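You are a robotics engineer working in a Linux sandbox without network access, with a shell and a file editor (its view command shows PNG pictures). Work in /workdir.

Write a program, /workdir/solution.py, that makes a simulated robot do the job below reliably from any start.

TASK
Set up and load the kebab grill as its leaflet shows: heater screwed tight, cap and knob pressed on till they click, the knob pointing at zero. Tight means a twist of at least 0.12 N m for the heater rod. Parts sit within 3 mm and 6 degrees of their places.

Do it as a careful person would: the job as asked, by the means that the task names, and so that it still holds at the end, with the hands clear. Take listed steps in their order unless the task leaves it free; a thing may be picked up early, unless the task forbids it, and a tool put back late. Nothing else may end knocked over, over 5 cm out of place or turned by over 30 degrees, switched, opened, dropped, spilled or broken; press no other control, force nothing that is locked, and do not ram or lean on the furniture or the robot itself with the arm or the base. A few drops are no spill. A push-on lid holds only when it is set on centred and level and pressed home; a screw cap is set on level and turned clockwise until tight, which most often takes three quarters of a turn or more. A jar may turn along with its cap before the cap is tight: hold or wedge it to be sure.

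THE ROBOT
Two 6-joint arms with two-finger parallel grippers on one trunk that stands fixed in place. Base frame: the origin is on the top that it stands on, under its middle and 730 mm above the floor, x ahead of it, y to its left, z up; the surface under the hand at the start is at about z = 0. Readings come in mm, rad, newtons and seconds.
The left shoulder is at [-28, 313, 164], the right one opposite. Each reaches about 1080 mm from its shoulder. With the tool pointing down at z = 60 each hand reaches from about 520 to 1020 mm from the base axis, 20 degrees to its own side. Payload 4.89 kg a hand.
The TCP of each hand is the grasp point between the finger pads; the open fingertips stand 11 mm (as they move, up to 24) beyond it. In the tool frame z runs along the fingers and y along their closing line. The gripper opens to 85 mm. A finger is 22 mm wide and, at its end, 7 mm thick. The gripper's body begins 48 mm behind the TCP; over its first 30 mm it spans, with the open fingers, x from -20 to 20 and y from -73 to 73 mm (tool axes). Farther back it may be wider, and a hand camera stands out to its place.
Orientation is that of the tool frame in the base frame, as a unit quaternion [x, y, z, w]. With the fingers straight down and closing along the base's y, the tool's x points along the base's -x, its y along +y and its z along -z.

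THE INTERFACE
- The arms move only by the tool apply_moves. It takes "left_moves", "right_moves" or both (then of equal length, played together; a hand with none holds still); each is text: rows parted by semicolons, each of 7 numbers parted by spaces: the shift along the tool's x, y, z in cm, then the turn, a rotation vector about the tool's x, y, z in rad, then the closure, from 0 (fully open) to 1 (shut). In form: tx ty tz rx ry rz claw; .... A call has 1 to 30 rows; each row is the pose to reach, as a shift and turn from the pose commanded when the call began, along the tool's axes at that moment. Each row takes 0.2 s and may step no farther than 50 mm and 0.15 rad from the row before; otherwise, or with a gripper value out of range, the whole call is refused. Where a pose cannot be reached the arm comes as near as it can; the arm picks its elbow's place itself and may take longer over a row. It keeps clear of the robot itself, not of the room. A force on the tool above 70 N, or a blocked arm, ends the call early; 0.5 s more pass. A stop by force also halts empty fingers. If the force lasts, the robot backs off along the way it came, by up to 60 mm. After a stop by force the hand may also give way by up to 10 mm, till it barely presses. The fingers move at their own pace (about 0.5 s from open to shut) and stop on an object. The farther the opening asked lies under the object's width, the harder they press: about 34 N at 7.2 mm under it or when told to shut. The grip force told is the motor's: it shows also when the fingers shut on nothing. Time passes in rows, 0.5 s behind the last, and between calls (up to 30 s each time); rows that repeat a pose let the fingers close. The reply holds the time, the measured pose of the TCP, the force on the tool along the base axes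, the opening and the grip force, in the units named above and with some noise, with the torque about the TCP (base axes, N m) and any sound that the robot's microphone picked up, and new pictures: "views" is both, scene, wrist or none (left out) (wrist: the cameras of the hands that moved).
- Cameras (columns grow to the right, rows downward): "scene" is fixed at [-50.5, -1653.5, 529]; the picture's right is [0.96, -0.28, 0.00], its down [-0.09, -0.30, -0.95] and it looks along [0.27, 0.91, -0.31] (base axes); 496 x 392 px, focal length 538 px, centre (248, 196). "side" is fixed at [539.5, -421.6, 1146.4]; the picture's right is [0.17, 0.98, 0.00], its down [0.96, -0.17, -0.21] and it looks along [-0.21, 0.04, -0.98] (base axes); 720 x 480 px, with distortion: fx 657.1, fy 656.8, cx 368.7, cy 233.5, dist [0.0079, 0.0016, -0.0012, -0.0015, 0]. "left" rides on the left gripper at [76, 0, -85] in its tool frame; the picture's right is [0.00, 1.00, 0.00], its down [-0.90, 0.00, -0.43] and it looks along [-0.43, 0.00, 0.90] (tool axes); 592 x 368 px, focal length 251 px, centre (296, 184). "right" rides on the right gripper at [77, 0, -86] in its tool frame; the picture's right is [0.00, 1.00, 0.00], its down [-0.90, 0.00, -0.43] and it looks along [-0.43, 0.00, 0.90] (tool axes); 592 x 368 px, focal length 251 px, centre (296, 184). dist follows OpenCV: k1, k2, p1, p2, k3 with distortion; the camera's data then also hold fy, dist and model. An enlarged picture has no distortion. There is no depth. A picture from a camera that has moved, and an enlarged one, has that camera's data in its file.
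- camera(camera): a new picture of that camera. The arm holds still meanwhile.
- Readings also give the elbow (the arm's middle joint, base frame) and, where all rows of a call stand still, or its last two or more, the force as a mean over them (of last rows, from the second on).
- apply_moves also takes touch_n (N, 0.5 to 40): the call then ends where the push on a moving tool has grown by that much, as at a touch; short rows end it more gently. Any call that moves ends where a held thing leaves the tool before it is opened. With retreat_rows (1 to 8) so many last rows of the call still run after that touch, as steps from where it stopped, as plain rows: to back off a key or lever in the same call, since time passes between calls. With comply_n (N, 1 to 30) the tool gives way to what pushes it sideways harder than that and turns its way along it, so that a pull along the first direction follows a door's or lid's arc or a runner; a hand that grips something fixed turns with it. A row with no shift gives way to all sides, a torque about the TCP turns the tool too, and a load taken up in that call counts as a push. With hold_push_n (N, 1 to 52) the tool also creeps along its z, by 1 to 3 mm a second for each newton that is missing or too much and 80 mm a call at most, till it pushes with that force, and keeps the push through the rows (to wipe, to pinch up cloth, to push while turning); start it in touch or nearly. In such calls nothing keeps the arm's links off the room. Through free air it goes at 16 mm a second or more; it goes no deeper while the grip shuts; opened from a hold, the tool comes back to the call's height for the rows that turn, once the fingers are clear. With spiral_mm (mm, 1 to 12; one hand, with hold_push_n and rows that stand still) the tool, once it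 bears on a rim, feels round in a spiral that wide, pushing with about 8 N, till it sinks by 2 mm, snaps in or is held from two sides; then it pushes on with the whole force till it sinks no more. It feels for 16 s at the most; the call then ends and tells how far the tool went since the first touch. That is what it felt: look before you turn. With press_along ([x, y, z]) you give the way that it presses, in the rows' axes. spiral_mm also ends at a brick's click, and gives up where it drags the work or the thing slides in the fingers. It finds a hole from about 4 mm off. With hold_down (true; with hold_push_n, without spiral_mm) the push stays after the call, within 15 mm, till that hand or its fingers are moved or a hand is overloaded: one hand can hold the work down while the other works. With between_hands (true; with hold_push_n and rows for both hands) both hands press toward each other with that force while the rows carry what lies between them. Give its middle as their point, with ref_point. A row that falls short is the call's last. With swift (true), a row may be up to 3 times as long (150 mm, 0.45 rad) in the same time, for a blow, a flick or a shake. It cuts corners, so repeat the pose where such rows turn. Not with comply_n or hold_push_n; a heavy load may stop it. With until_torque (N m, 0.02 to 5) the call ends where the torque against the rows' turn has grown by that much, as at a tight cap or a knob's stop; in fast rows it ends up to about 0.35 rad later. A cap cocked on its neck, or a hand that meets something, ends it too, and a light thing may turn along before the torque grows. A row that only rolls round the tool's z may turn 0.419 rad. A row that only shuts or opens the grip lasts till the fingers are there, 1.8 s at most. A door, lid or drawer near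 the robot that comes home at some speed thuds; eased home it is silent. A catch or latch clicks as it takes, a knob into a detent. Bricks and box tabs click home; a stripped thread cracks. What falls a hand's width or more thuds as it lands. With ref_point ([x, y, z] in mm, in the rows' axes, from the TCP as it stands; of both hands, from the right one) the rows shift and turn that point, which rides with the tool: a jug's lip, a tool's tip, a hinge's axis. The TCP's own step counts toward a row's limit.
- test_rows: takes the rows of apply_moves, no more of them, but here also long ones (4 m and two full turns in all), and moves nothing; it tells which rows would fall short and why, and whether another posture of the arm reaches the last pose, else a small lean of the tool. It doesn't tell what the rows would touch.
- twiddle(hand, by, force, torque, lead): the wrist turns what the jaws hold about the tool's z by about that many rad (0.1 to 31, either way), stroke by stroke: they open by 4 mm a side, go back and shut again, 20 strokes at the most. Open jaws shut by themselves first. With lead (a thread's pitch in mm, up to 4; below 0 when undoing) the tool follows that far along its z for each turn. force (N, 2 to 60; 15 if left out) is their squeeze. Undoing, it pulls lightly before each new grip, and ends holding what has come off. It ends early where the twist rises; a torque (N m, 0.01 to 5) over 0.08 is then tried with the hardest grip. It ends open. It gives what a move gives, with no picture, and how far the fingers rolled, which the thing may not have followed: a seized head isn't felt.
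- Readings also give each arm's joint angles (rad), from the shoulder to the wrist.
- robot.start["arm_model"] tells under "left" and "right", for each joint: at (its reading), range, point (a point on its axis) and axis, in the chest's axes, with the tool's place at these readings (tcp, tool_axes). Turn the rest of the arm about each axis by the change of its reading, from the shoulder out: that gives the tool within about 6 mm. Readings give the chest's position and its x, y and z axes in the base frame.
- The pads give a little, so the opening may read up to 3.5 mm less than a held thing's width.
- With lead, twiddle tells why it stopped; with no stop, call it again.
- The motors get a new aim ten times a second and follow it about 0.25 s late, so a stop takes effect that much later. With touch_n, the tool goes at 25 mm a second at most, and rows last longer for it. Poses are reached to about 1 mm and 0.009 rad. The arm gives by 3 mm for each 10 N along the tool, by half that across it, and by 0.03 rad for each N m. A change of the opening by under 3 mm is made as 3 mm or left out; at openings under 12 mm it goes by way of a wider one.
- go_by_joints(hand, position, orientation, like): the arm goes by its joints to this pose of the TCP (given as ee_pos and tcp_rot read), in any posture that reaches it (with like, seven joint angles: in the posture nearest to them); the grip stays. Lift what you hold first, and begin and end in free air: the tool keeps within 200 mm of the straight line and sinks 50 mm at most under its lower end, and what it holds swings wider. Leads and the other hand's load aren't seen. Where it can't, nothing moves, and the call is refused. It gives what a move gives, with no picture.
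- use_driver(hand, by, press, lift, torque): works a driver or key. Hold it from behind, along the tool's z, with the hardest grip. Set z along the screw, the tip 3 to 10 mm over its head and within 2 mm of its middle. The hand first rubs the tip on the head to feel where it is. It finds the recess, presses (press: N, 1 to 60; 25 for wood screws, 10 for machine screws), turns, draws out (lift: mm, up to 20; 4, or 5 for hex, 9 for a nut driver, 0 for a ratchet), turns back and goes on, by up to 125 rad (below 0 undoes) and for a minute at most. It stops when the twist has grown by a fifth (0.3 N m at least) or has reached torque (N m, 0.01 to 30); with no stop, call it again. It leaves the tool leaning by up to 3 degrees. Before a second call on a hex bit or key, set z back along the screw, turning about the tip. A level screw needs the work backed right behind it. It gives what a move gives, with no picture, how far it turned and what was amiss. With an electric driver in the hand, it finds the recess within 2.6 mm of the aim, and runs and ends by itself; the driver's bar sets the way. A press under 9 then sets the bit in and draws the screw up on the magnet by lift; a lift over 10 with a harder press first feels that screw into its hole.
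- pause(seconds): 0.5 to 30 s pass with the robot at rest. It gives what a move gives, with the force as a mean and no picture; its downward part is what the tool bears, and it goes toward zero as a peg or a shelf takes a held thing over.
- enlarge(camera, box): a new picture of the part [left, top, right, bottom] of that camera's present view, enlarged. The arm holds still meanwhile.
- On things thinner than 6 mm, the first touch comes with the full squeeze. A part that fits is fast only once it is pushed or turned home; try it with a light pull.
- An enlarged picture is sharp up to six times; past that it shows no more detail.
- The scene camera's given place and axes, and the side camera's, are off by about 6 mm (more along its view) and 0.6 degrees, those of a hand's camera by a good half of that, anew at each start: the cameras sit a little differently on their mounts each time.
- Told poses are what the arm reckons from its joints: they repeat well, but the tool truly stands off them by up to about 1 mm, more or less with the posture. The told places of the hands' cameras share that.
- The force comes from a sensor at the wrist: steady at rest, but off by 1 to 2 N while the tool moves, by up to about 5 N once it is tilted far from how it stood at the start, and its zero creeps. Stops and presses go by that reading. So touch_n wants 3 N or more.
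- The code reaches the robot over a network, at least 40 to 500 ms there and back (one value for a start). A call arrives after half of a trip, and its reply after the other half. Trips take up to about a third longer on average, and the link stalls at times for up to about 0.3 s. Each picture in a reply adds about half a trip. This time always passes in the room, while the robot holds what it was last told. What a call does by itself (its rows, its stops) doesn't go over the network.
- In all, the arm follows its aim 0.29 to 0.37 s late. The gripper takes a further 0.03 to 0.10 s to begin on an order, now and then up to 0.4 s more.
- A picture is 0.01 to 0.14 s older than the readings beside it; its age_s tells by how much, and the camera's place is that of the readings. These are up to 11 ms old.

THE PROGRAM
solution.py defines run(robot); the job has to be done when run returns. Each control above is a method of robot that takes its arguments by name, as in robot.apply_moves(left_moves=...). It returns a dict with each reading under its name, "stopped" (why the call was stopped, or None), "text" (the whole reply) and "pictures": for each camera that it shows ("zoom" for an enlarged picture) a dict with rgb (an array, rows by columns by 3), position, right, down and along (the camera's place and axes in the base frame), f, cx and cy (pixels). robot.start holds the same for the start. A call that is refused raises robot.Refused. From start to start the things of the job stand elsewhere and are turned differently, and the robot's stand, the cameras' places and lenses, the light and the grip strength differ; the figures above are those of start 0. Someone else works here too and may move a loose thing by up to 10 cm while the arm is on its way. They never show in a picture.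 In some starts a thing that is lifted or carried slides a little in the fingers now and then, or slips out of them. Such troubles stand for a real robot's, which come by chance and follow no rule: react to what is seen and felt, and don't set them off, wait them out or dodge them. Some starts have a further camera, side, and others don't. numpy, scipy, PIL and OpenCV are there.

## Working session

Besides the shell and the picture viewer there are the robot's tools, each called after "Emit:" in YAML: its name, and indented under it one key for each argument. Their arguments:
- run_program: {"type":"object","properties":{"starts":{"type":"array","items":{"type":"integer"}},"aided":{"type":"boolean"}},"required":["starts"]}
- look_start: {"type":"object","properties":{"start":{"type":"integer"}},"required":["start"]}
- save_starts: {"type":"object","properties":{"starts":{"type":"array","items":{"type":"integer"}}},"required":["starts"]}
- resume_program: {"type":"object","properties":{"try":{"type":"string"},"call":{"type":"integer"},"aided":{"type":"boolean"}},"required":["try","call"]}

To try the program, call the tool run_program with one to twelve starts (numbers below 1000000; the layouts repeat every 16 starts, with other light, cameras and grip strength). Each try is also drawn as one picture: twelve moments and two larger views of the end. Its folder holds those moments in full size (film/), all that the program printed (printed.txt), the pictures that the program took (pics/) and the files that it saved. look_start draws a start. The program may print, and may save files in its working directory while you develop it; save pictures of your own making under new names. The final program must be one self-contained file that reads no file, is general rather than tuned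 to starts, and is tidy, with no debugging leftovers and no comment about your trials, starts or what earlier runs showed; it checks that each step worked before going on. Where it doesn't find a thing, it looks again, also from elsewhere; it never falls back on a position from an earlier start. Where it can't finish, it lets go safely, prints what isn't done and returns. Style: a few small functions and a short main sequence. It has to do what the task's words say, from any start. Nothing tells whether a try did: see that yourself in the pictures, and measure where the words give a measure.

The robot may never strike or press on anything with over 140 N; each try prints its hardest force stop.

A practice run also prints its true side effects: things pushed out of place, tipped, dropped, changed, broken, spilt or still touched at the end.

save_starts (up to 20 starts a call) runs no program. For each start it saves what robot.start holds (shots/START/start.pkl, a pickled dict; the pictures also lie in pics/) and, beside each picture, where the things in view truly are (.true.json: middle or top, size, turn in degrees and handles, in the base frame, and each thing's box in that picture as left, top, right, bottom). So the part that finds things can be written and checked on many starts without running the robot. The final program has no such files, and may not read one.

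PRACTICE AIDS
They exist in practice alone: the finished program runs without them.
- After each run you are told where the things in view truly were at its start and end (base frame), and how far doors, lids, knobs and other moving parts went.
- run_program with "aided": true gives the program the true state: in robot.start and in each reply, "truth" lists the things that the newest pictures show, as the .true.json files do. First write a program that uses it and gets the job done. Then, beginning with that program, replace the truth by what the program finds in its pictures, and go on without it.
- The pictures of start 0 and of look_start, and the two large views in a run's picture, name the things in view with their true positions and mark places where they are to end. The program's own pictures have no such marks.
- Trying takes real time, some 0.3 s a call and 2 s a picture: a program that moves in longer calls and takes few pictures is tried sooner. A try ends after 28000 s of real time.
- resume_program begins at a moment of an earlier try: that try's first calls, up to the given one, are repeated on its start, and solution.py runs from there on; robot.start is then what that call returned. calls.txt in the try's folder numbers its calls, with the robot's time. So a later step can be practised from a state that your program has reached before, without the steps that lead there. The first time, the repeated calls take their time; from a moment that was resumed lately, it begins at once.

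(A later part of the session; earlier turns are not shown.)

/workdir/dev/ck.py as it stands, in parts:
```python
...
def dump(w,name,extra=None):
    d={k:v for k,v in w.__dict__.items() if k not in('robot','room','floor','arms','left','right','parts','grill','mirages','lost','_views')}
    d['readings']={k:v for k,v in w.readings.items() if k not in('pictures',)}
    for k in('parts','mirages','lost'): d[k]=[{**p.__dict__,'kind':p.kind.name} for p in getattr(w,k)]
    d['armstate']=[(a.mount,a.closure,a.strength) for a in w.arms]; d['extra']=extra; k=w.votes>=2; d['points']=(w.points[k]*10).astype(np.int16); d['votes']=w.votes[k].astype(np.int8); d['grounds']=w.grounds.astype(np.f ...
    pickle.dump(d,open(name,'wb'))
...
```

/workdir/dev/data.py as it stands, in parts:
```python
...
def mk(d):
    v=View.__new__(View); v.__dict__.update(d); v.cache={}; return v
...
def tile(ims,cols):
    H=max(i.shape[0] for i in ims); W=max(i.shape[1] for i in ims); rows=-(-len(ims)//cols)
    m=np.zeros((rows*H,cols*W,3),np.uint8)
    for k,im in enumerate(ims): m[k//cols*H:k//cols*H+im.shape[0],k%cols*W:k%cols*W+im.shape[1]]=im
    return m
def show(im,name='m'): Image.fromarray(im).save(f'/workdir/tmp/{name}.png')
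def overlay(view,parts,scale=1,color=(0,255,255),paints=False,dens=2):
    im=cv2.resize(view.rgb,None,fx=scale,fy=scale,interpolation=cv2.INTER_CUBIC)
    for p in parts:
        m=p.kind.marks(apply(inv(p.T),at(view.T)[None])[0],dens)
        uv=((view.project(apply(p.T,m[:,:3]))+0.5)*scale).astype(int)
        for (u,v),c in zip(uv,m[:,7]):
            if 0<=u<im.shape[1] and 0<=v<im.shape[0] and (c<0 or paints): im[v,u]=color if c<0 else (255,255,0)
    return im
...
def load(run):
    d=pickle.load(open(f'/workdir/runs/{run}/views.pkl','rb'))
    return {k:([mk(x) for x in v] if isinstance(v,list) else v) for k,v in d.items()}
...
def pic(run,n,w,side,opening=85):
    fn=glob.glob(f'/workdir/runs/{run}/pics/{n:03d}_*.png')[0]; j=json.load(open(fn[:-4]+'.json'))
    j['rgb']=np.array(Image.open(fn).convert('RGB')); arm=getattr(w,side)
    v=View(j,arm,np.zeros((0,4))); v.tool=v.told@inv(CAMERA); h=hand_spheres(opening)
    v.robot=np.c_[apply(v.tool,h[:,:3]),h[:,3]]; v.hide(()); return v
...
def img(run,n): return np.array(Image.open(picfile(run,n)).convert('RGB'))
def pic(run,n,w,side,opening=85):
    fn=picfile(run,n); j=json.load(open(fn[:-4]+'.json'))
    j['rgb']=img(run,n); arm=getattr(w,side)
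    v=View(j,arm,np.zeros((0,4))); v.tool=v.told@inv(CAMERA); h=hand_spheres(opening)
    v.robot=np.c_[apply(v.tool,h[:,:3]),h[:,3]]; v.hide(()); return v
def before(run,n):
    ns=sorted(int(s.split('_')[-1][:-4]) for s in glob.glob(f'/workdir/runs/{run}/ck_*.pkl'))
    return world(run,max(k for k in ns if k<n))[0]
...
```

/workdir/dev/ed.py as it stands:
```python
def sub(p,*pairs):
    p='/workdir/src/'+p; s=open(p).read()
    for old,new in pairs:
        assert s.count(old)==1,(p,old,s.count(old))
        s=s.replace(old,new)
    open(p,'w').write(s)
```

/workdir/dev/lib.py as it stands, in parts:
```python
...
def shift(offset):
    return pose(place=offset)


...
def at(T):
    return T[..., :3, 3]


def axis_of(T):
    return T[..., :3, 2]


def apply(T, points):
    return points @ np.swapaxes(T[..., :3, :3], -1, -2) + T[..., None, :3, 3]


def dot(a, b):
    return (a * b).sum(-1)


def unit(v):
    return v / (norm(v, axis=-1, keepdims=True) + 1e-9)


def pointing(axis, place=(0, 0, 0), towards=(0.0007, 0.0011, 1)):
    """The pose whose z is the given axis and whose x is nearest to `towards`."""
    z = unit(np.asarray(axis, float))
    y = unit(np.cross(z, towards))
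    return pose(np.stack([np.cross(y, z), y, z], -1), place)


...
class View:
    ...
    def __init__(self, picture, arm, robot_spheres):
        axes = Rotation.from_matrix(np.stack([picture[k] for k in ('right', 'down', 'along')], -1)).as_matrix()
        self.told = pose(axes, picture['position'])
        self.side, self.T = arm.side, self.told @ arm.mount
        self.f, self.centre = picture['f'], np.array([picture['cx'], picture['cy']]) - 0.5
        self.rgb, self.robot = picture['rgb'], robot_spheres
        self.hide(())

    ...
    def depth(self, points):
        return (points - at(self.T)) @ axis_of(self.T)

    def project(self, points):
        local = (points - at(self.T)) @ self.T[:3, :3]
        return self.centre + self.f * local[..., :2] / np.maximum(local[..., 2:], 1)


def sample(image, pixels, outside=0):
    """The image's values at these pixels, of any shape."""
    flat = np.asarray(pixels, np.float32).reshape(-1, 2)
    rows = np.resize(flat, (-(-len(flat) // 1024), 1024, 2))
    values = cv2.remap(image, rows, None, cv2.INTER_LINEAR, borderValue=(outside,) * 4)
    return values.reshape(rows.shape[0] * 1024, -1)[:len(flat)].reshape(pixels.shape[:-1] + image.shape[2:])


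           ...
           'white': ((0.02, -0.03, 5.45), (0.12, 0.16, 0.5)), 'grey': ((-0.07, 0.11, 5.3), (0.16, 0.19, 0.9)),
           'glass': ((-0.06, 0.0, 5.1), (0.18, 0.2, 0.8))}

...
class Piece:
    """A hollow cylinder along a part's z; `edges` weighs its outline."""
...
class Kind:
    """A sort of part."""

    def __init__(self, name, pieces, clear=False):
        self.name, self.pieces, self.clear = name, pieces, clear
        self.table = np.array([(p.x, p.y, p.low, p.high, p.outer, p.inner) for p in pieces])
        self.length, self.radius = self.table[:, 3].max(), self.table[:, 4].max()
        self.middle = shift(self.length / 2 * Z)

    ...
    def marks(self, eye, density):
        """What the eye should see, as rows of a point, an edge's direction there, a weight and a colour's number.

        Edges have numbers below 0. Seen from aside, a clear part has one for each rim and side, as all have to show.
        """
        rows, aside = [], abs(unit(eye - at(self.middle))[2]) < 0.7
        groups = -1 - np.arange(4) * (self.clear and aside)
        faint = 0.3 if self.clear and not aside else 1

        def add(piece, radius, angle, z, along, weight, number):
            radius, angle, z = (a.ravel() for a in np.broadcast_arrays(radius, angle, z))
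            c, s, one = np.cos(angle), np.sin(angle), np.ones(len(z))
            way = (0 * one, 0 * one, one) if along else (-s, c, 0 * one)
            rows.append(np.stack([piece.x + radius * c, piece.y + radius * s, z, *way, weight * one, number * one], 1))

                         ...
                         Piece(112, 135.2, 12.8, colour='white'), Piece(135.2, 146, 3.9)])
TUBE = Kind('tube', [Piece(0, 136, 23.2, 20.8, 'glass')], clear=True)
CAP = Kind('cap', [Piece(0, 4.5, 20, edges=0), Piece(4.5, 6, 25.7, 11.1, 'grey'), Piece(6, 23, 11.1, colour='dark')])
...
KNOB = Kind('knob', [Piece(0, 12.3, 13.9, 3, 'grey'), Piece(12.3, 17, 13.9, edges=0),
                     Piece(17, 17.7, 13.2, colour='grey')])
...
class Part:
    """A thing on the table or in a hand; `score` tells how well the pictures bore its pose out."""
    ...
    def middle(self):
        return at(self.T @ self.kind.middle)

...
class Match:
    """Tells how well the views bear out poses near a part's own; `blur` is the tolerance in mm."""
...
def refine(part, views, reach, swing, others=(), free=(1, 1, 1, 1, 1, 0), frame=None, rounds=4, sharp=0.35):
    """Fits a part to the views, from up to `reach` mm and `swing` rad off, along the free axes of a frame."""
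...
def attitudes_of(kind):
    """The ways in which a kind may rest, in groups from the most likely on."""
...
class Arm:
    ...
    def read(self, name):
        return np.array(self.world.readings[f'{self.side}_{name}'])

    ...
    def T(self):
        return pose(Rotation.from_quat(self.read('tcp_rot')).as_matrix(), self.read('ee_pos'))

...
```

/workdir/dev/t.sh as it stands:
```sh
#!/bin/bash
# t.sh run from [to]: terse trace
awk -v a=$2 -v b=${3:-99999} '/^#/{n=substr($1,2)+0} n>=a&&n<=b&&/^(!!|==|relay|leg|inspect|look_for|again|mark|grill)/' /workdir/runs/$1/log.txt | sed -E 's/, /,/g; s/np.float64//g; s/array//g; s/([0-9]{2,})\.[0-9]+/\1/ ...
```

```bash
cd /workdir; W=3000 dev/t.sh 048_start124 950 1300; ls runs/048_start124 | tail -30 | tr '\n' ' '; grep -n "look_for\|^inspect knob\|^  rest" runs/048_start124/log.txt | tail -70 | cut -c1-170
```

```text
i sk [129,-83,14] [0,1,0] 0.4;leg 2.7 right [-0.6,0,-0.7] 30;== sk 0 997 2163;i knob [370,232,13] [-1,0,0] 0.4;INF;relay 11 left [-0.2,-0.9,0] [395,208,23] [0.5,0.8,0];i knob [392,209,23] [0.5,0.8,0] 0.3;!! 1037 a knob is not where it was seen;== knob 1 1037 2257;grill 0.4 [0,-0.1,0] 0;look_for knob [400,215,0] [];look_for knob [400,225,0] [];look_for knob [570,225,0] [];look_for knob [230,225,0] [];look_for knob [400,5.8,0] [];look_for knob [325,335,0] [];look_for knob [150,391,0] [];look_for knob [95,-318,0] [];look_for knob [230,445,0] [];look_for knob [60,445,0] [];look_for knob [60,-214,0] [];look_for knob [60,-434,0] [];look_for knob [400,225,0] [];look_for knob [400,445,0] [];look_for knob [230,225,0] [];look_for knob [230,-214,0] [];look_for knob [230,-434,0] [];look_for knob [60,225,0] [];look_for knob [570,225,0] [];look_for knob [570,445,0] [];look_for knob [230,665,0] [];look_for knob [60,665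,0] [];look_for knob [400,-214,0] [];look_for knob [400,-434,0] [];look_for knob [60,5.8,0] [];look_for knob [60,-654,0] [];look_for knob [400,5.8,0] [];look_for knob [400,665,0] [];look_for knob [230,5.8,0] [];look_for knob [230,-654,0] [];look_for knob [570,5.8,0] [];look_for knob [570,665,0] [];look_for knob [400,-654,0] [];look_for knob [570,-214,0] [];

ck_1535.pkl ck_1561.pkl ck_1604.pkl ck_178.pkl ck_1868.pkl ck_219.pkl ck_249.pkl ck_282.pkl ck_316.pkl ck_359.pkl ck_391.pkl ck_426.pkl ck_465.pkl ck_496.pkl ck_559.pkl ck_625.pkl ck_692.pkl ck_747.pkl ck_800.pkl ck_838.pkl ck_896.pkl ck_903.pkl ck_92.pkl ck_997.pkl film film.png log.txt pics printed.txt solution.py 2025:  rest 0.0 0.0 0.13 [0.0, 1.0, 0.01]
2026:  rest 0.0 0.0 1.14 [-0.38, 0.93, -0.0]
2027:  rest 0.14 0.11 -0.54 [-0.61, 0.63, -0.47]
2028:  rest 0.34 0.2 -3.12 [-0.97, 0.02, -0.26]
2029:  rest 0.14 0.14 -3.2 [-0.01, -0.02, -1.0]
2030:inspect knob [218.34, -649.92, 13.07] [-0.97, 0.02, -0.26] 0.34 moved 6.79
2047:look_for knob [213.03, -653.42, 0.0] []
2054:look_for knob [230.0, -654.17, 0.0] []
2061:look_for knob [60.0, -654.17, 0.0] []
2068:look_for knob [400.0, -654.17, 0.0] []
2075:look_for knob [230.0, -434.17, 0.0] [(array([ 377., -535.,   22.]), array([0.98, 0.01, 0.18]), np.float64(0.4273602884363503))]
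2082:  rest 0.28 0.23 3.07 [0.99, -0.07, 0.12]
2083:  rest 0.16 0.1 5.34 [-0.06, 0.15, 0.99]
2084:  rest 0.28 0.26 1.42 [1.0, -0.02, -0.09]
2085:  rest 0.28 0.27 1.93 [1.0, -0.01, -0.08]
2086:  rest 0.27 0.27 3.42 [1.0, -0.01, -0.08]
2087:  rest 0.14 0.07 16.91 [0.3, 0.91, 0.28]
2088:  rest 0.02 0.02 3.84 [0.01, 1.0, -0.05]
2089:  rest 0.02 0.03 9.58 [-0.23, 0.97, -0.02]
2090:  rest 0.2 0.13 2.18 [-0.92, 0.36, -0.16]
2091:  rest 0.29 0.25 -4.73 [-1.0, 0.02, -0.03]
2092:  rest 0.07 0.08 8.59 [0.01, -0.23, -0.97]
2093:inspect knob [396.28, -529.84, 13.9] [-1.0, 0.02, 0.0] 0.31 moved 10.77
2107:look_for knob [385.35, -534.67, 0.0] []
2114:look_for knob [400.0, -434.17, 0.0] []
2121:look_for knob [400.0, -654.17, 0.0] []
2128:look_for knob [230.0, -434.17, 0.0] []
2135:look_for knob [230.0, -654.17, 0.0] []
2146:look_for knob [325.0, 335.83, 0.0] []
2153:look_for knob [150.3, 391.32, 0.0] []
2163:look_for knob [95.65, -318.31, 0.0] []
2173:look_for knob [230.0, 445.83, 0.0] []
2183:look_for knob [60.0, 445.83, 0.0] []
2192:look_for knob [60.0, -214.17, 0.0] []
2193:look_for knob [60.0, -434.17, 0.0] []
2200:look_for knob [400.0, 225.83, 0.0] []
2207:look_for knob [400.0, 445.83, 0.0] []
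2214:look_for knob [230.0, 225.83, 0.0] []
2224:look_for knob [230.0, -214.17, 0.0] []
2231:look_for knob [230.0, -434.17, 0.0] []
2241:look_for knob [60.0, 225.83, 0.0] []
2248:look_for knob [570.0, 225.83, 0.0] []
2255:look_for knob [570.0, 445.83, 0.0] []
2263:look_for knob [230.0, 665.83, 0.0] []
2271:look_for knob [60.0, 665.83, 0.0] []
2281:look_for knob [400.0, -214.17, 0.0] []
2288:look_for knob [400.0, -434.17, 0.0] []
2295:look_for knob [60.0, 5.83, 0.0] []
2305:look_for knob [60.0, -654.17, 0.0] []
2315:look_for knob [400.0, 5.83, 0.0] []
2324:look_for knob [400.0, 665.83, 0.0] []
2332:look_for knob [230.0, 5.83, 0.0] []
2343:look_for knob [230.0, -654.17, 0.0] []
2354:look_for knob [570.0, 5.83, 0.0] []
2362:look_for knob [570.0, 665.83, 0.0] []
2372:look_for knob [400.0, -654.17, 0.0] []
2380:look_for knob [570.0, -214.17, 0.0] []
2389:look_for knob [570.0, -434.17, 0.0] [(array([ 411., -463.,   10.]), array([ 0.02,  1.  , -0.03]), np.float64(0.4355640244208697))]
2396:  rest 0.26 0.26 -10.33 [-0.02, 1.0, 0.0]
2397:  rest 0.2 0.24 8.3 [-0.3, 0.09, 0.95]
2398:  rest 0.13 0.1 1.66 [0.76, 0.19, 0.62]
2399:  rest 0.09 0.04 -10.51 [0.72, 0.52, 0.46]
2400:  rest 0.05 0.04 -13.13 [0.67, 0.74, 0.05]
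2401:  rest 0.14 0.11 10.23 [0.23, 0.89, 0.41]
2402:  rest 0.31 0.32 -1.55 [0.04, 1.0, -0.01]
2403:  rest 0.31 0.28 -11.15 [0.02, 1.0, -0.0]
2404:  rest 0.06 0.06 -4.05 [-0.71, 0.7, 0.07]
2405:  rest 0.17 0.13 16.24 [-0.98, 0.12, -0.18]
2406:  rest 0.16 0.18 4.94 [0.17, -0.02, -0.99]
2407:inspect knob [427.62, -472.69, 13.9] [0.05, 1.0, 0.0] 0.36 moved 19.63
```

```bash
cd /workdir; grep -h "^inspect knob" runs/04[0-8]*/log.txt | sed -E 's/ moved.*//' | cut -c1-110 | awk '{print}' | head -120
```

```text
inspect knob [429.85, -233.41, 10.0] [0.0, 0.0, 1.0] 0.78
inspect knob [483.2, 158.05, 0.0] [0.0, 0.0, 1.0] 0.86
inspect knob [472.44, -214.39, 0.0] [0.0, 0.0, 1.0] 0.89
inspect knob [396.96, -245.46, 10.0] [0.0, 0.0, 1.0] 0.84
inspect knob [228.71, -401.73, 29.75] [0.04, -0.0, 1.0] 0.76
inspect knob [228.4, -403.31, 30.84] [0.0, -0.01, 1.0] 0.75
inspect knob [227.21, -404.86, 30.32] [0.07, 0.01, 1.0] 0.82
inspect knob [227.42, -405.2, 30.4] [0.01, -0.02, 1.0] 0.75
inspect knob [224.62, -404.8, 29.21] [0.19, -0.01, 0.98] 0.77
inspect knob [228.64, -406.52, 29.28] [-0.04, 0.08, 1.0] 0.72
inspect knob [227.14, -404.88, 30.83] [0.02, -0.0, 1.0] 0.74
inspect knob [448.77, -349.24, 10.0] [0.0, 0.0, 1.0] 0.85
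inspect knob [429.55, -263.35, 10.0] [0.0, 0.0, 1.0] 0.74
inspect knob [358.86, 231.4, 9.65] [0.17, 0.02, 0.99] 0.45
inspect knob [362.67, 231.12, 0.0] [0.0, 0.0, 1.0] 0.45
inspect knob [370.32, 232.44, 13.9] [-1.0, 0.01, 0.0] 0.56
inspect knob [427.79, 194.76, 17.31] [0.52, 0.83, 0.21] 0.4
inspect knob [426.2, 191.07, 23.9] [0.51, 0.86, 0.0] 0.4
inspect knob [428.76, 230.6, 10.0] [0.0, 0.0, 1.0] 0.69
inspect knob [385.87, -138.23, 10.0] [0.0, 0.0, 1.0] 0.81
inspect knob [491.42, -242.13, 0.0] [0.0, 0.0, 1.0] 0.85
inspect knob [484.17, -252.05, 0.0] [0.0, 0.0, 1.0] 0.64
inspect knob [483.44, -328.61, 0.0] [0.0, 0.0, 1.0] 0.94
inspect knob [506.2, -337.36, 10.0] [0.0, 0.0, 1.0] 0.87
inspect knob [508.92, -339.85, 5.42] [-0.2, 0.2, 0.96] 0.82
inspect knob [509.25, -334.03, 4.62] [-0.22, -0.23, 0.95] 0.83
inspect knob [504.04, -340.43, 3.78] [0.17, 0.22, 0.96] 0.78
inspect knob [510.51, -336.74, 4.82] [-0.32, -0.03, 0.95] 0.81
inspect knob [506.09, -337.38, 10.0] [0.0, 0.0, 1.0] 0.85
inspect knob [506.79, -340.61, 4.04] [-0.03, 0.25, 0.97] 0.77
inspect knob [490.86, -184.34, 13.9] [0.8, -0.6, 0.0] 0.5
inspect knob [498.76, -244.84, 0.0] [0.0, 0.0, 1.0] 0.88
inspect knob [428.69, -297.32, 0.0] [0.0, 0.0, 1.0] 0.92
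inspect knob [459.48, 180.93, 10.0] [0.0, 0.0, 1.0] 0.82
inspect knob [429.53, 216.07, 10.0] [0.0, 0.0, 1.0] 0.61
inspect knob [429.42, 216.19, 10.0] [0.0, 0.0, 1.0] 0.62
inspect knob [245.43, 6.51, 30.77] [-0.01, -0.01, 1.0] 0.69
inspect knob [481.31, 60.66, 0.0] [0.0, 0.0, 1.0] 0.85
inspect knob [490.85, 80.2, 0.0] [0.0, 0.0, 1.0] 0.78
inspect knob [397.67, -245.39, 10.0] [0.0, 0.0, 1.0] 0.78
inspect knob [435.03, -294.25, 0.0] [0.0, 0.0, 1.0] 0.86
inspect knob [428.9, -320.65, 0.0] [0.0, 0.0, 1.0] 0.72
inspect knob [368.9, -222.96, 10.0] [0.0, 0.0, 1.0] 0.57
inspect knob [483.43, 7.04, 0.0] [0.0, 0.0, 1.0] 0.78
inspect knob [429.08, -298.14, 0.0] [0.0, 0.0, 1.0] 0.66
inspect knob [429.31, -256.52, 0.0] [0.0, 0.0, 1.0] 0.82
inspect knob [491.0, 81.94, 0.0] [0.0, 0.0, 1.0] 0.85
inspect knob [489.92, 103.1, 0.0] [0.0, 0.0, 1.0] 0.81
inspect knob [429.22, -232.08, 10.0] [0.0, 0.0, 1.0] 0.77
inspect knob [437.05, -173.84, 10.0] [0.0, 0.0, 1.0] 0.61
inspect knob [484.76, 158.33, 0.0] [0.0, 0.0, 1.0] 0.85
inspect knob [384.39, -138.63, 10.0] [0.0, 0.0, 1.0] 0.81
inspect knob [491.37, -243.47, 0.0] [0.0, 0.0, 1.0] 0.81
inspect knob [484.34, -327.4, 0.0] [0.0, 0.0, 1.0] 0.82
inspect knob [395.66, -244.3, 10.0] [0.0, 0.0, 1.0] 0.85
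inspect knob [447.91, -347.73, 10.0] [0.0, 0.0, 1.0] 0.75
inspect knob [370.27, 232.58, 13.9] [-1.0, -0.0, 0.0] 0.49
inspect knob [392.86, 209.58, 23.9] [0.51, 0.86, 0.0] 0.35
inspect knob [431.34, -469.33, 0.0] [0.0, 0.0, 1.0] 0.23
inspect knob [431.18, -456.62, 23.9] [-0.0, 1.0, 0.0] 0.22
inspect knob [532.33, -235.9, 24.25] [0.99, 0.08, -0.09] 0.25
inspect knob [247.92, -598.32, 5.34] [0.19, 0.96, -0.19] 0.16
inspect knob [218.34, -649.92, 13.07] [-0.97, 0.02, -0.26] 0.34
inspect knob [396.28, -529.84, 13.9] [-1.0, 0.02, 0.0] 0.31
inspect knob [427.62, -472.69, 13.9] [0.05, 1.0, 0.0] 0.36
```

```bash
cd /workdir; grep -n "^#10[0-3][0-9] \(enlarge\|camera\)\|^#99[0-9] \(enlarge\|camera\)" runs/048_start124/log.txt | cut -c1-100; cd dev; cat > _a.py <<'E'
from data import *
r='048_start124'
ns=[int(m[1]) for l in open(f'/workdir/runs/{r}/log.txt') if (m:=re.match(r'#(\d+) (enlarge|camera)',l)) and 997<int(m[1])<1038]
print(ns)
show(tile([img(r,n) for n in ns],2))
E
python3 _a.py
```

```text
1296:#997 enlarge right {'box': [133, 0, 461, 204]} | 
1303:#1002 enlarge right {'box': [215, 69, 435, 205]} | 
1306:#1005 enlarge right {'box': [155, 68, 376, 205]} | 
1321:#1008 enlarge right {'box': [210, 84, 380, 190]} | 
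1324:#1011 enlarge right {'box': [211, 84, 381, 190]} | 
1333:#1018 enlarge left {'box': [232, 131, 375, 220]} | 
1350:#1034 enlarge left {'box': [213, 63, 441, 204]} | 
1353:#1037 enlarge left {'box': [151, 62, 379, 204]} | 
[1002, 1005, 1008, 1011, 1018, 1034, 1037]
```

View /workdir/tmp/m.png

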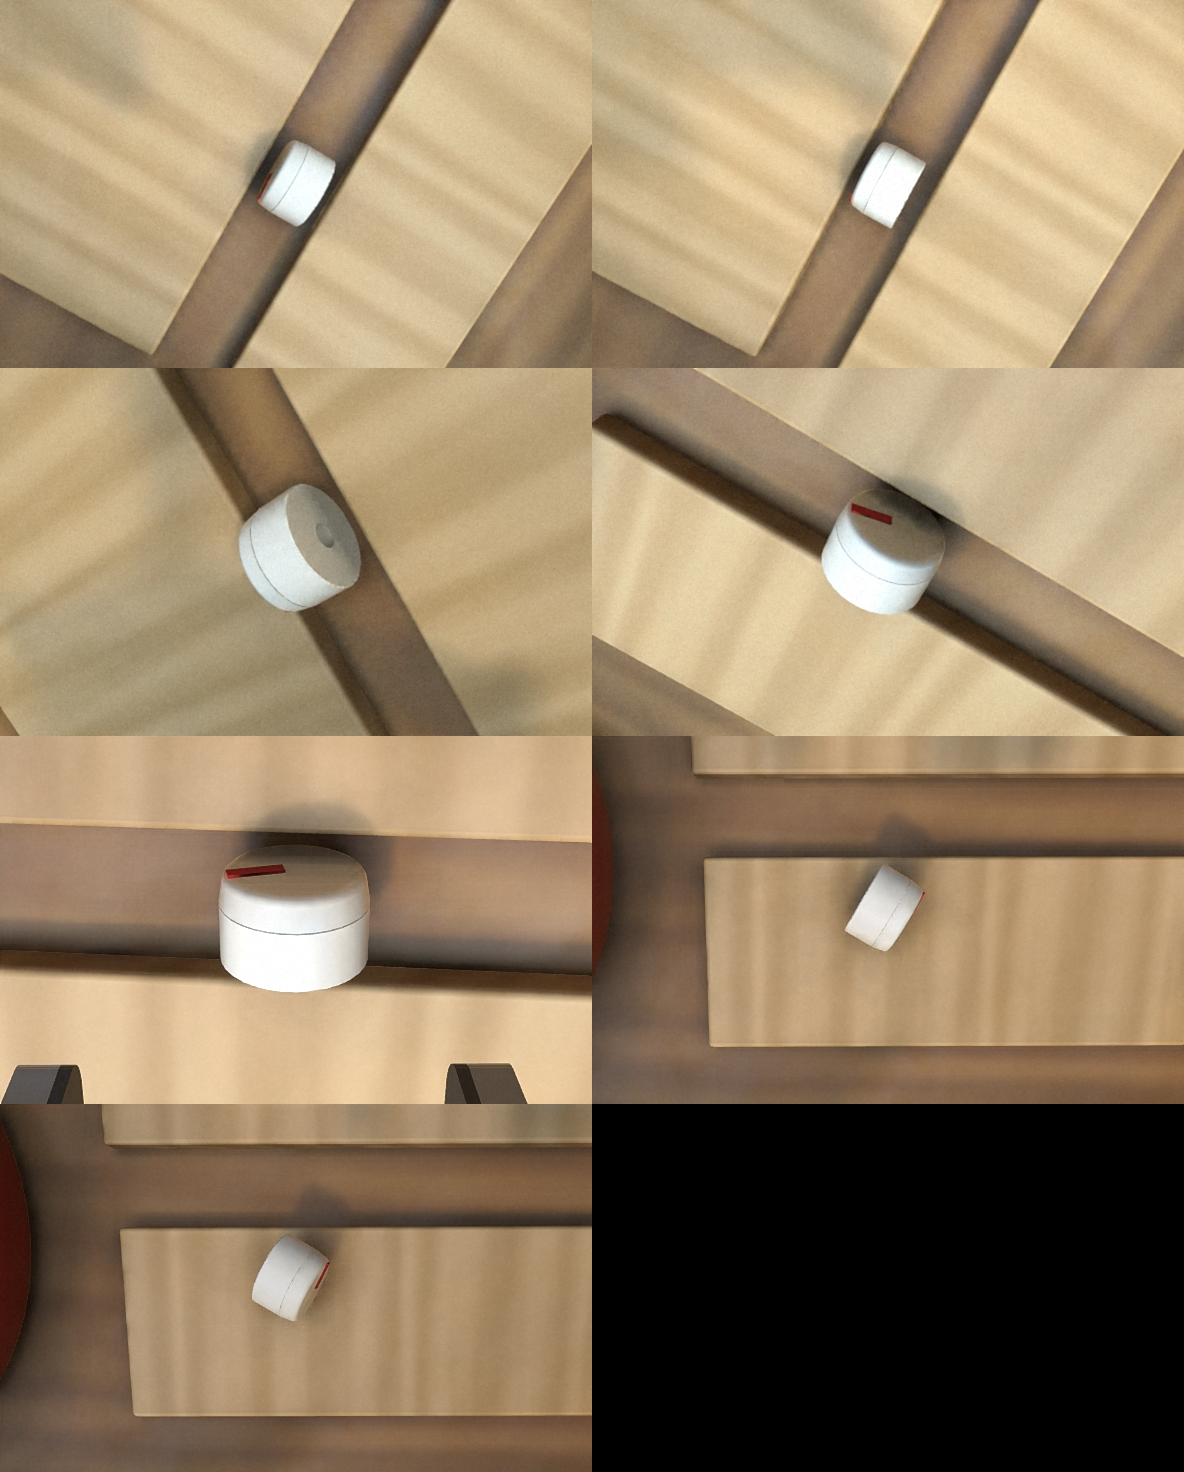

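```bash
cd /workdir; sed -n 1,99p src/20_view.py; grep -n "^#10[3-9][0-9] \(enlarge\|camera\)" runs/048_start124/log.txt | cut -c1-60 | head; grep -l "inspect knob.* 13.9\] \|inspect knob.* 23.9\] " runs/*/log.txt
```

```text
# ---------------------------------------------------------------- pictures

class View:
    """A picture with its camera's pose; `hidden` marks the pixels that are not to be looked at."""

    def __init__(self, picture, arm, robot_spheres):
        axes = Rotation.from_matrix(np.stack([picture[k] for k in ('right', 'down', 'along')], -1)).as_matrix()
        self.told = pose(axes, picture['position'])
        self.side, self.T = arm.side, self.told @ arm.mount
        self.f, self.centre = picture['f'], np.array([picture['cx'], picture['cy']]) - 0.5
        self.rgb, self.robot = picture['rgb'], robot_spheres
        self.hide(())

    def hide(self, parts):
        """Marks the robot and these parts as hidden."""
        layer.cache_clear()
        self.hidden = np.zeros(self.rgb.shape[:2], np.uint8)
        for *centre, radius in np.vstack([self.robot] + [part.spheres() + (0, 0, 0, 3) for part in parts]):
            outline = apply(pointing(centre - at(self.T), centre), radius * ring(12))
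            if self.depth(outline).min() > 5:
                cv2.fillConvexPoly(self.hidden, self.project(outline).round().astype(np.int32), 1)

    def depth(self, points):
        return (points - at(self.T)) @ axis_of(self.T)

    def project(self, points):
        local = (points - at(self.T)) @ self.T[:3, :3]
        return self.centre + self.f * local[..., :2] / np.maximum(local[..., 2:], 1)


def sample(image, pixels, outside=0):
    """The image's values at these pixels, of any shape."""
    flat = np.asarray(pixels, np.float32).reshape(-1, 2)
    rows = np.resize(flat, (-(-len(flat) // 1024), 1024, 2))
    values = cv2.remap(image, rows, None, cv2.INTER_LINEAR, borderValue=(outside,) * 4)
    return values.reshape(rows.shape[0] * 1024, -1)[:len(flat)].reshape(pixels.shape[:-1] + image.shape[2:])


def stereo(a, b, middle, near, far):
    """Surface points around `middle`, between two depths, from two views that were taken side by side."""
    if (at(b.T) - at(a.T)) @ a.T[:3, 0] < 0:
        a, b = b, a
    base = at(b.T) - at(a.T)
    axes = pointing(base, towards=axis_of(a.T))[:3, :3] @ [[0, 0, 1], [0, -1, 0], [1, 0, 0]]
    least = int(a.f * norm(base) / far)
    count = (int(a.f * norm(base) / near) - least) // 16 * 16 + 16
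    local = (middle - at(a.T)) @ axes
    height, width = a.hidden.shape
    pixels = grid(np.arange(height) - height / 2, np.arange(-count, width) - width / 2)[:, ::-1].reshape(height, -1, 2)
    rays = (pixels / a.f + local[:2] / local[2]) @ axes[:, :2].T + axes[:, 2]
    seen = a.project(at(a.T) + 1000 * rays), b.project(at(b.T) + 1000 * (rays - least / a.f * axes[:, 0]))
    images = [cv2.GaussianBlur(sample(view.rgb, p), (0, 0), 0.8) for view, p in zip((a, b), seen)]
    matcher = cv2.StereoSGBM_create(0, count, 5, P1=600, P2=4000, disp12MaxDiff=1, preFilterCap=31, uniquenessRatio=10,
                                    speckleWindowSize=200, speckleRange=1, mode=cv2.STEREO_SGBM_MODE_SGBM_3WAY)
    disparity = matcher.compute(*images) / 16
    points = at(a.T) + rays * (a.f * norm(base) / (np.maximum(disparity, 1) + least))[..., None]
    good = (disparity > 1) & (disparity < count - 2)
    for view in (a, b):
        good &= sample(view.hidden, view.project(points), 1) == 0
    return points[good]


def levelled(points):
    """Surface points, raised or lowered so that the table's top among them lies at zero."""
    plan = np.c_[points[:, :2] - points[:, :2].mean(0), np.ones(len(points))]
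    low = np.abs(points[:, 2]) < 25
    plane = np.r_[0, 0, np.percentile(points[low, 2], 35)]
    for tolerance in (8, 5, 3, 2, 2):
        near = np.abs(points[:, 2] - plan @ plane) < tolerance
        plane = np.linalg.lstsq(plan[near], points[near, 2], rcond=None)[0]
    return points - np.outer(plan @ plane, Z)


def agreement(points, view, surface):
    """For each point: 1 if the surface seen from a view passes through it, -1 if it lies beyond it, else 0."""
    depths = np.full(np.add(view.hidden.shape, 4) // 2, np.nan)
    rows, columns = depths.shape

    def cells(p):
        return tuple(np.clip(view.project(p) / 2 + 1, 0, (columns - 1, rows - 1)).astype(int).T[::-1])

    np.fmin.at(depths, cells(surface), view.depth(surface))
    depths[[0, -1]] = depths[:, [0, -1]] = np.nan
    gap = depths[cells(points)] - view.depth(points)
    return (np.abs(gap) < 14).astype(int) - (gap > 22)


def height_map(points, corner, shape, cell, share, least):
    """The height under which a share of each cell's points lie; NaN for cells with too few."""
    cells = np.round((points[:, :2] - corner) / cell).astype(int)
    inside = ((cells >= 0) & (cells < shape)).all(1)
    numbers, z = np.ravel_multi_index(cells[inside].T, shape), points[inside, 2]
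    order = np.lexsort((z, numbers))
    numbers, first, count = np.unique(numbers[order], return_index=True, return_counts=True)
    heights = np.full(shape, np.nan)
    heights.flat[numbers[count >= least]] = z[order][first + (share * (count - 1)).astype(int)][count >= least]
    return heights
1350:#1034 enlarge left {'box': [213, 63, 441, 204]} | 
1353:#1037 enlarge left {'box': [151, 62, 379, 204]} | 
1371:#1041 enlarge left {'box': [119, 24, 472, 244]} | 
1375:#1044 enlarge left {'box': [112, 7, 520, 261]} | 
1378:#1047 enlarge left {'box': [73, 9, 480, 262]} | 
1382:#1050 enlarge left {'box': [113, 8, 520, 261]} | 
1385:#1053 enlarge left {'box': [72, 9, 479, 262]} | 
1389:#1056 enlarge left {'box': [112, 9, 519, 261]} | 
1392:#1059 enlarge left {'box': [72, 8, 479, 261]} | 
1396:#1062 enlarge left {'box': [113, 7, 521, 261]} | 
runs/035_start12/log.txt
runs/044_start44/log.txt
runs/045_start35/log.txt
runs/048_start124/log.txt
```

```bash
cd /workdir/dev; cat > _a.py <<'E'
from data import *
r='048_start124'
w=before(r,1033)
def terms(part,views,blur=0.35):
    m=Match(part,views,blur); sums={}
    for view,image,number,marks,gains in m.terms:
        values=sample(image,view.project(apply(part.T[None],marks[:,:3])))
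        sums[number]=sums.get(number,0)+np.stack([dot(values[...,:-1],gains),values[...,-1]])@marks[:,6]
    return {int(n):round(float((s[0]/(s[1]+(20 if n<0 else 2)))[0]),2) for n,s in sums.items()}
ims=[]
for ns,side,p,ax in (((1034,1037),'left',(392.86,209.58,23.9),(0.51,0.86,0)),((1044,1047),'left',(392.86,209.58,23.9),(0.51,0.86,0)),((1002,1005),'right',(370.27,232.58,13.9),(-1,0,0))):
    vs=[pic(r,n,w,side) for n in ns]
    k=refine(Part(KNOB,pointing(unit(np.array(ax,float)),np.array(p))),vs,4,0.1,rounds=6)
    print(ns,k.score,at(k.T),axis_of(k.T),terms(k,vs))
    for v in vs:
        c=v.project(k.middle[None])[0].astype(int); s=v.f/v.depth(k.middle)*25; sc=int(round(200/s))
        im=overlay(v,[k],sc,paints=True); c=c*sc; ims.append(im[max(c[1]-190,0):c[1]+190,max(c[0]-190,0):c[0]+190])
show(tile(ims,3))
E
python3 _a.py
```

```text
(1034, 1037) 0.31201460674834164 [393.   209.7   23.28] [0.5  0.86 0.04] {-1: 0.38, 7: 0.52}
(1044, 1047) 0.19480342645988044 [392.53 207.73  23.32] [ 0.53  0.84 -0.12] {-1: 0.25, 7: 0.48}
(1002, 1005) 0.4432457771858227 [369.81 232.66  12.62] [-1.   -0.01  0.05] {-1: 0.48, 7: 0.62}
```

View /workdir/tmp/m.png

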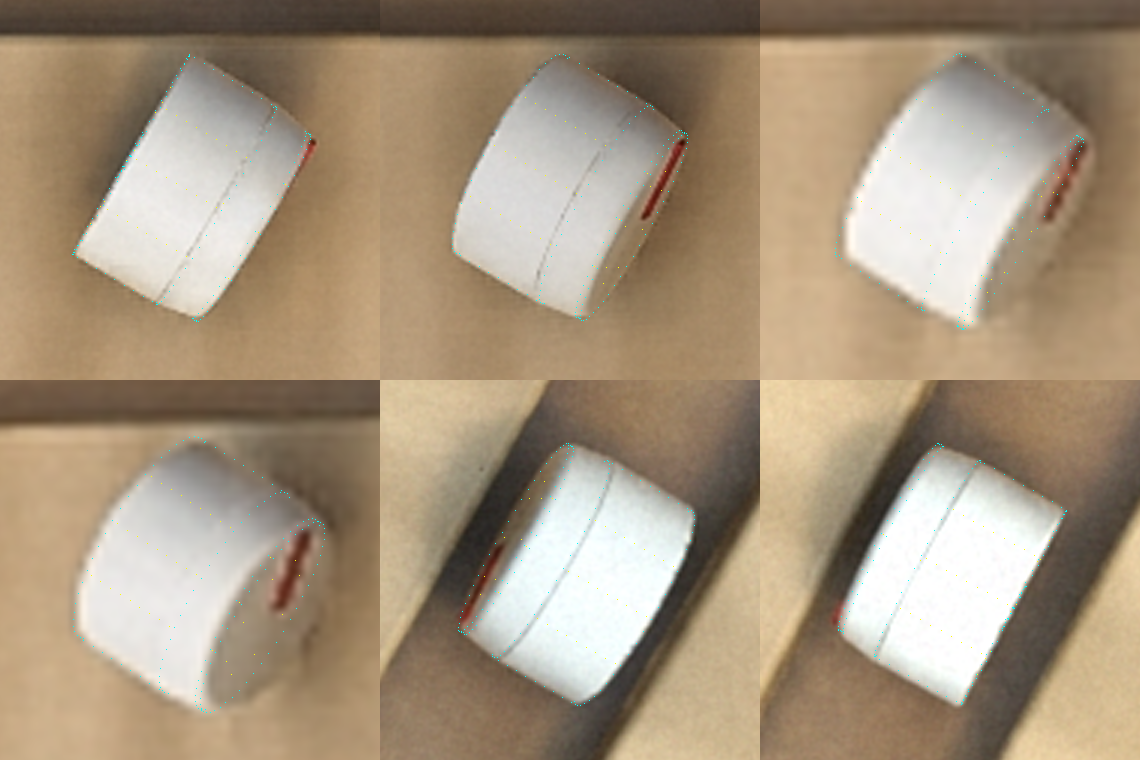

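```bash
cd /workdir/dev; cat > _k.py <<'E'
from data import *
import re
def entries(pattern):
    out=[]
    for lf in sorted(glob.glob(pattern)):
        run=lf.split('/')[-2]; last=[]
        for l in open(lf):
            if m:=re.match(r'#(\d+) (enlarge|camera) (left|right)',l): last.append((int(m[1]),m[3]))
            elif m:=re.match(r'inspect knob (\[.*?\]) (\[.*?\]) ([\d.]+)',l): out.append((run,'i',last[-2:],eval(m[1]),eval(m[2]),float(m[3])))
            elif m:=re.match(r'look_for knob .*?\[\(array\((\[.*?\])\), array\((\[.*?\])\), np.float64\(([\d.]+)',l): out.append((run,'l',last[-2:],eval(m[1]),eval(m[2]),float(m[3])))
    return out
if __name__=='__main__':
    es=entries('/workdir/runs/0[34]*/log.txt'); print(len(es))
    data=[]
    for run,t,ns,p,ax,s in es:
        if s>0.6 and t=='i' and hash((run))%3: continue
        try:
            w=before(run,ns[0][0]); vs=[pic(run,n,w,side) for n,side in ns]
        except Exception as e: print(run,ns,repr(e)[:50]); continue
        data.append((run,t,ns,pointing(unit(np.array(ax,float)),np.array(p)),s,[v.__dict__ for v in vs]))
    w=before('048_start124',1033)
    for ns in ((1044,1047),(1050,1053),(1056,1059)):
        data.append(('048_start124','l',[(n,'left') for n in ns],pointing(unit(np.array((0.51,0.86,0))),np.array((392.86,209.58,23.9))),0,[pic('048_start124',n,w,'left').__dict__ for n in ns]))
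    pickle.dump(data,open('/workdir/tmp/knobs.pkl','wb')); print(len(data))
    ims=[]
    for k,(run,t,ns,T,s,vs) in enumerate(data):
        v=mk(vs[0]); part=Part(KNOB,T); c=v.project(part.middle[None])[0]; h=v.f/v.depth(part.middle)*32
        M=np.array([[60/h,0,60-c[0]*60/h],[0,60/h,60-c[1]*60/h]]); im=cv2.warpAffine(v.rgb,M,(120,120),flags=cv2.INTER_CUBIC)
        cv2.putText(im,f'{k}{t} {s:.2f}',(2,12),0,0.45,(0,255,0),1); ims.append(im)
    show(tile(ims,10))
E
python3 _k.py
```

```text
133
65
```

View /workdir/tmp/m.png

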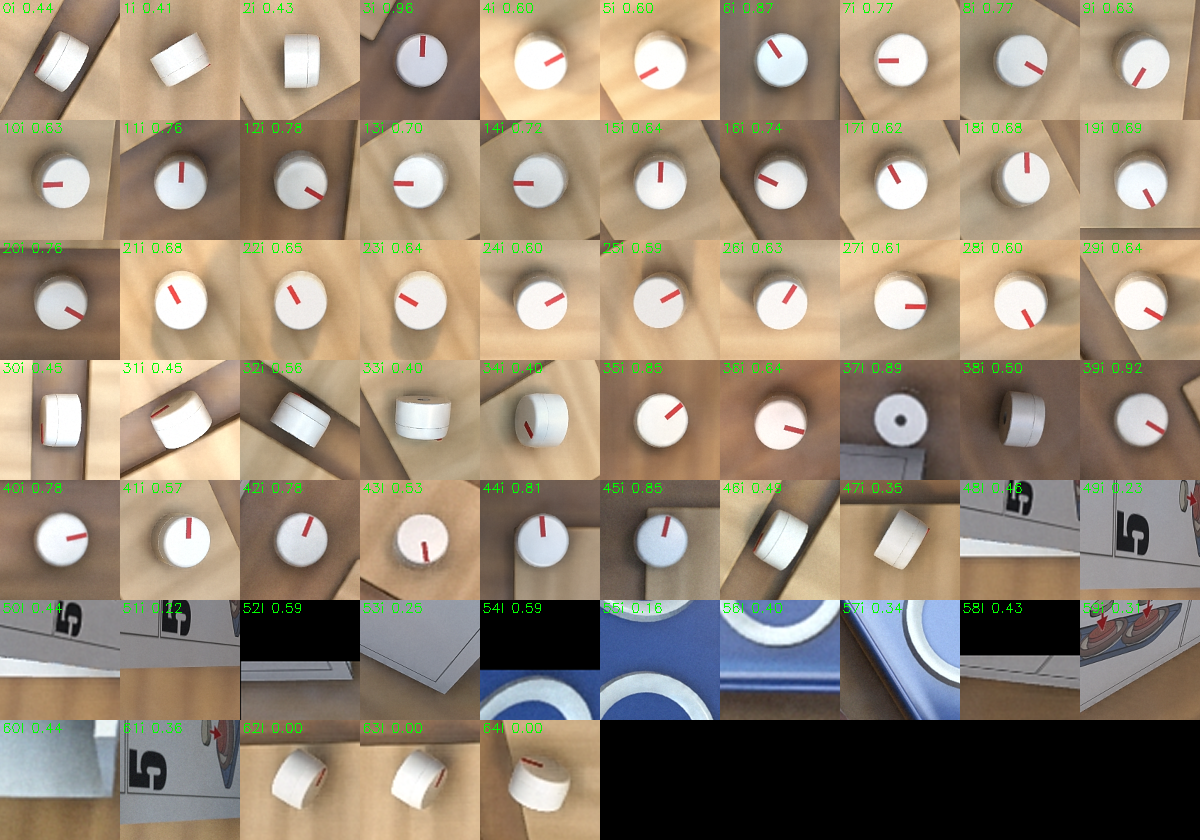

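```bash
cd /workdir/dev; python3 - <<'E'
from ed import sub
sub('30_see.py',
("""    def __init__(self, name, pieces, clear=False):
        self.name, self.pieces, self.clear = name, pieces, clear
""","""    def __init__(self, name, pieces, clear=False, plain=False):
        self.name, self.pieces, self.clear, self.plain = name, pieces, clear, plain
"""),
("""Seen from aside, a clear part has one for each rim and side, as all have to show.""","""Seen from aside, a plain part has one for each rim and side, as all have to show."""),
("groups = -1 - np.arange(4) * (self.clear and aside)","groups = -1 - np.arange(4) * (self.plain and aside)"),
("'glass')], clear=True)","'glass')], clear=True, plain=True)"),
("""           'glass': ((-0.06, 0.0, 5.1), (0.18, 0.2, 0.8))}""","""           'glass': ((-0.06, 0.0, 5.1), (0.18, 0.2, 0.8)), 'steel': ((-0.02, 0.04, 5.35), (0.14, 0.17, 0.8))}"""))
E
./go.sh; cat > _a.py <<'E'
from data import *
import lib
data=pickle.load(open('/workdir/tmp/knobs.pkl','rb'))
V={'old':KNOB,
 'steel':Kind('knob',[Piece(0,17,13.9,3,'steel'),Piece(17,17.7,13.2,colour='steel',edges=0)]),
 'plain':Kind('knob',[Piece(0,17,13.9,3,'steel'),Piece(17,17.7,13.2,colour='steel',edges=0)],plain=True),
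 'plain2':Kind('knob',[Piece(0,17.4,13.8,0,'steel')],plain=True),
 'one':Kind('knob',[Piece(0,17.4,13.8,0,'steel')])}
real=[0,1,2,30,31,32,33,34,38,46,47,62,63,64]; stand=[3,4,9,21,25,37,41,43,45]; fake=list(range(48,62))
for name,K in V.items():
    print(name)
    for group in (real,stand,fake):
        row=[]
        for k in group:
            run,t,ns,T,s,vs=data[k]; vs=[mk(v) for v in vs]
            mid=Part(KNOB,T).middle
            gs=[T]+([shift(mid-at(A@K.middle))@A for g in attitudes_of(KNOB) for A in g][::2] if group is fake or k in (30,31) else [])
            row.append(max(refine(Part(K,G),vs,9 if len(gs)>1 else 4,0.2 if len(gs)>1 else 0.1,rounds=5).score for G in gs))
        print('  ',np.array(row))
E
time python3 _a.py
```

```text
old
   [0.39 0.32 0.34 0.4  0.38 0.46 0.36 0.34 0.41 0.44 0.32 0.19 0.21 0.28]
   [0.8  0.48 0.46 0.51 0.47 0.84 0.51 0.55 0.77]
   [0.46 0.18 0.44 0.2  0.6  0.25 0.59 0.16 0.36 0.33 0.42 0.3  0.44 0.26]
steel
   [0.52 0.47 0.47 0.54 0.43 0.58 0.49 0.4  0.51 0.57 0.45 0.33 0.32 0.42]
   [0.77 0.5  0.48 0.57 0.45 0.83 0.49 0.58 0.63]
   [0.45 0.25 0.47 0.28 0.65 0.35 0.44 0.21 0.24 0.32 0.52 0.31 0.42 0.41]
plain
   [0.31 0.27 0.25 0.46 0.43 0.34 0.29 0.26 0.3  0.34 0.26 0.21 0.21 0.28]
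   [0.77 0.5  0.47 0.57 0.47 0.83 0.47 0.58 0.62]
   [0.13 0.18 0.12 0.04 0.18 0.19 0.1  0.08 0.07 0.12 0.3  0.15 0.14 0.25]
plain2
   [0.34 0.31 0.27 0.45 0.43 0.39 0.27 0.27 0.31 0.38 0.29 0.23 0.23 0.28]
   [0.79 0.52 0.48 0.57 0.45 0.84 0.46 0.6  0.66]
   [0.14 0.15 0.13 0.04 0.18 0.19 0.1  0.04 0.12 0.12 0.31 0.22 0.18 0.23]
one
   [0.54 0.51 0.46 0.57 0.44 0.61 0.44 0.42 0.51 0.6  0.46 0.34 0.34 0.43]
   [0.79 0.51 0.49 0.57 0.46 0.84 0.5  0.6  0.65]
   [0.42 0.2  0.42 0.29 0.57 0.32 0.3  0.11 0.26 0.25 0.49 0.33 0.36 0.33]
real	0m32.379s
user	0m32.310s
sys	0m0.268s
```

```bash
cd /workdir/dev; python3 - <<'E'
s=open('_a.py').read()
a=s.index("V={"); b=s.index("real=[")
s=s[:a]+"""V={'p3':Kind('knob',[Piece(0,17.4,13.8,0,'steel',3)],plain=True),
 'p6':Kind('knob',[Piece(0,17.4,13.8,0,'steel',6)],plain=True),
 'h4':Kind('knob',[Piece(0,17.4,13.8,0,'steel',4),Piece(0,0.1,3,edges=1)],plain=True)}
"""+s[b:]
open('_a.py','w').write(s)
E
time python3 _a.py
```

```text
p3
   [0.5  0.46 0.4  0.53 0.48 0.58 0.41 0.4  0.46 0.56 0.43 0.34 0.34 0.42]
   [0.89 0.58 0.58 0.64 0.54 0.94 0.53 0.67 0.74]
   [0.13 0.21 0.11 0.04 0.27 0.23 0.1  0.05 0.13 0.14 0.38 0.19 0.2  0.25]
p6
   [0.57 0.53 0.46 0.61 0.5  0.67 0.46 0.46 0.53 0.64 0.49 0.39 0.39 0.48]
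   [0.92 0.59 0.56 0.66 0.56 0.97 0.6  0.7  0.76]
   [0.18 0.21 0.13 0.05 0.27 0.25 0.15 0.07 0.05 0.15 0.41 0.24 0.22 0.24]
h4
   [0.52 0.48 0.42 0.55 0.49 0.61 0.43 0.43 0.48 0.58 0.45 0.36 0.36 0.45]
   [0.9  0.6  0.6  0.65 0.56 0.95 0.55 0.69 0.74]
   [0.15 0.19 0.16 0.04 0.28 0.24 0.1  0.09 0.13 0.12 0.38 0.24 0.21 0.27]
real	0m19.598s
user	0m19.561s
sys	0m0.236s
```

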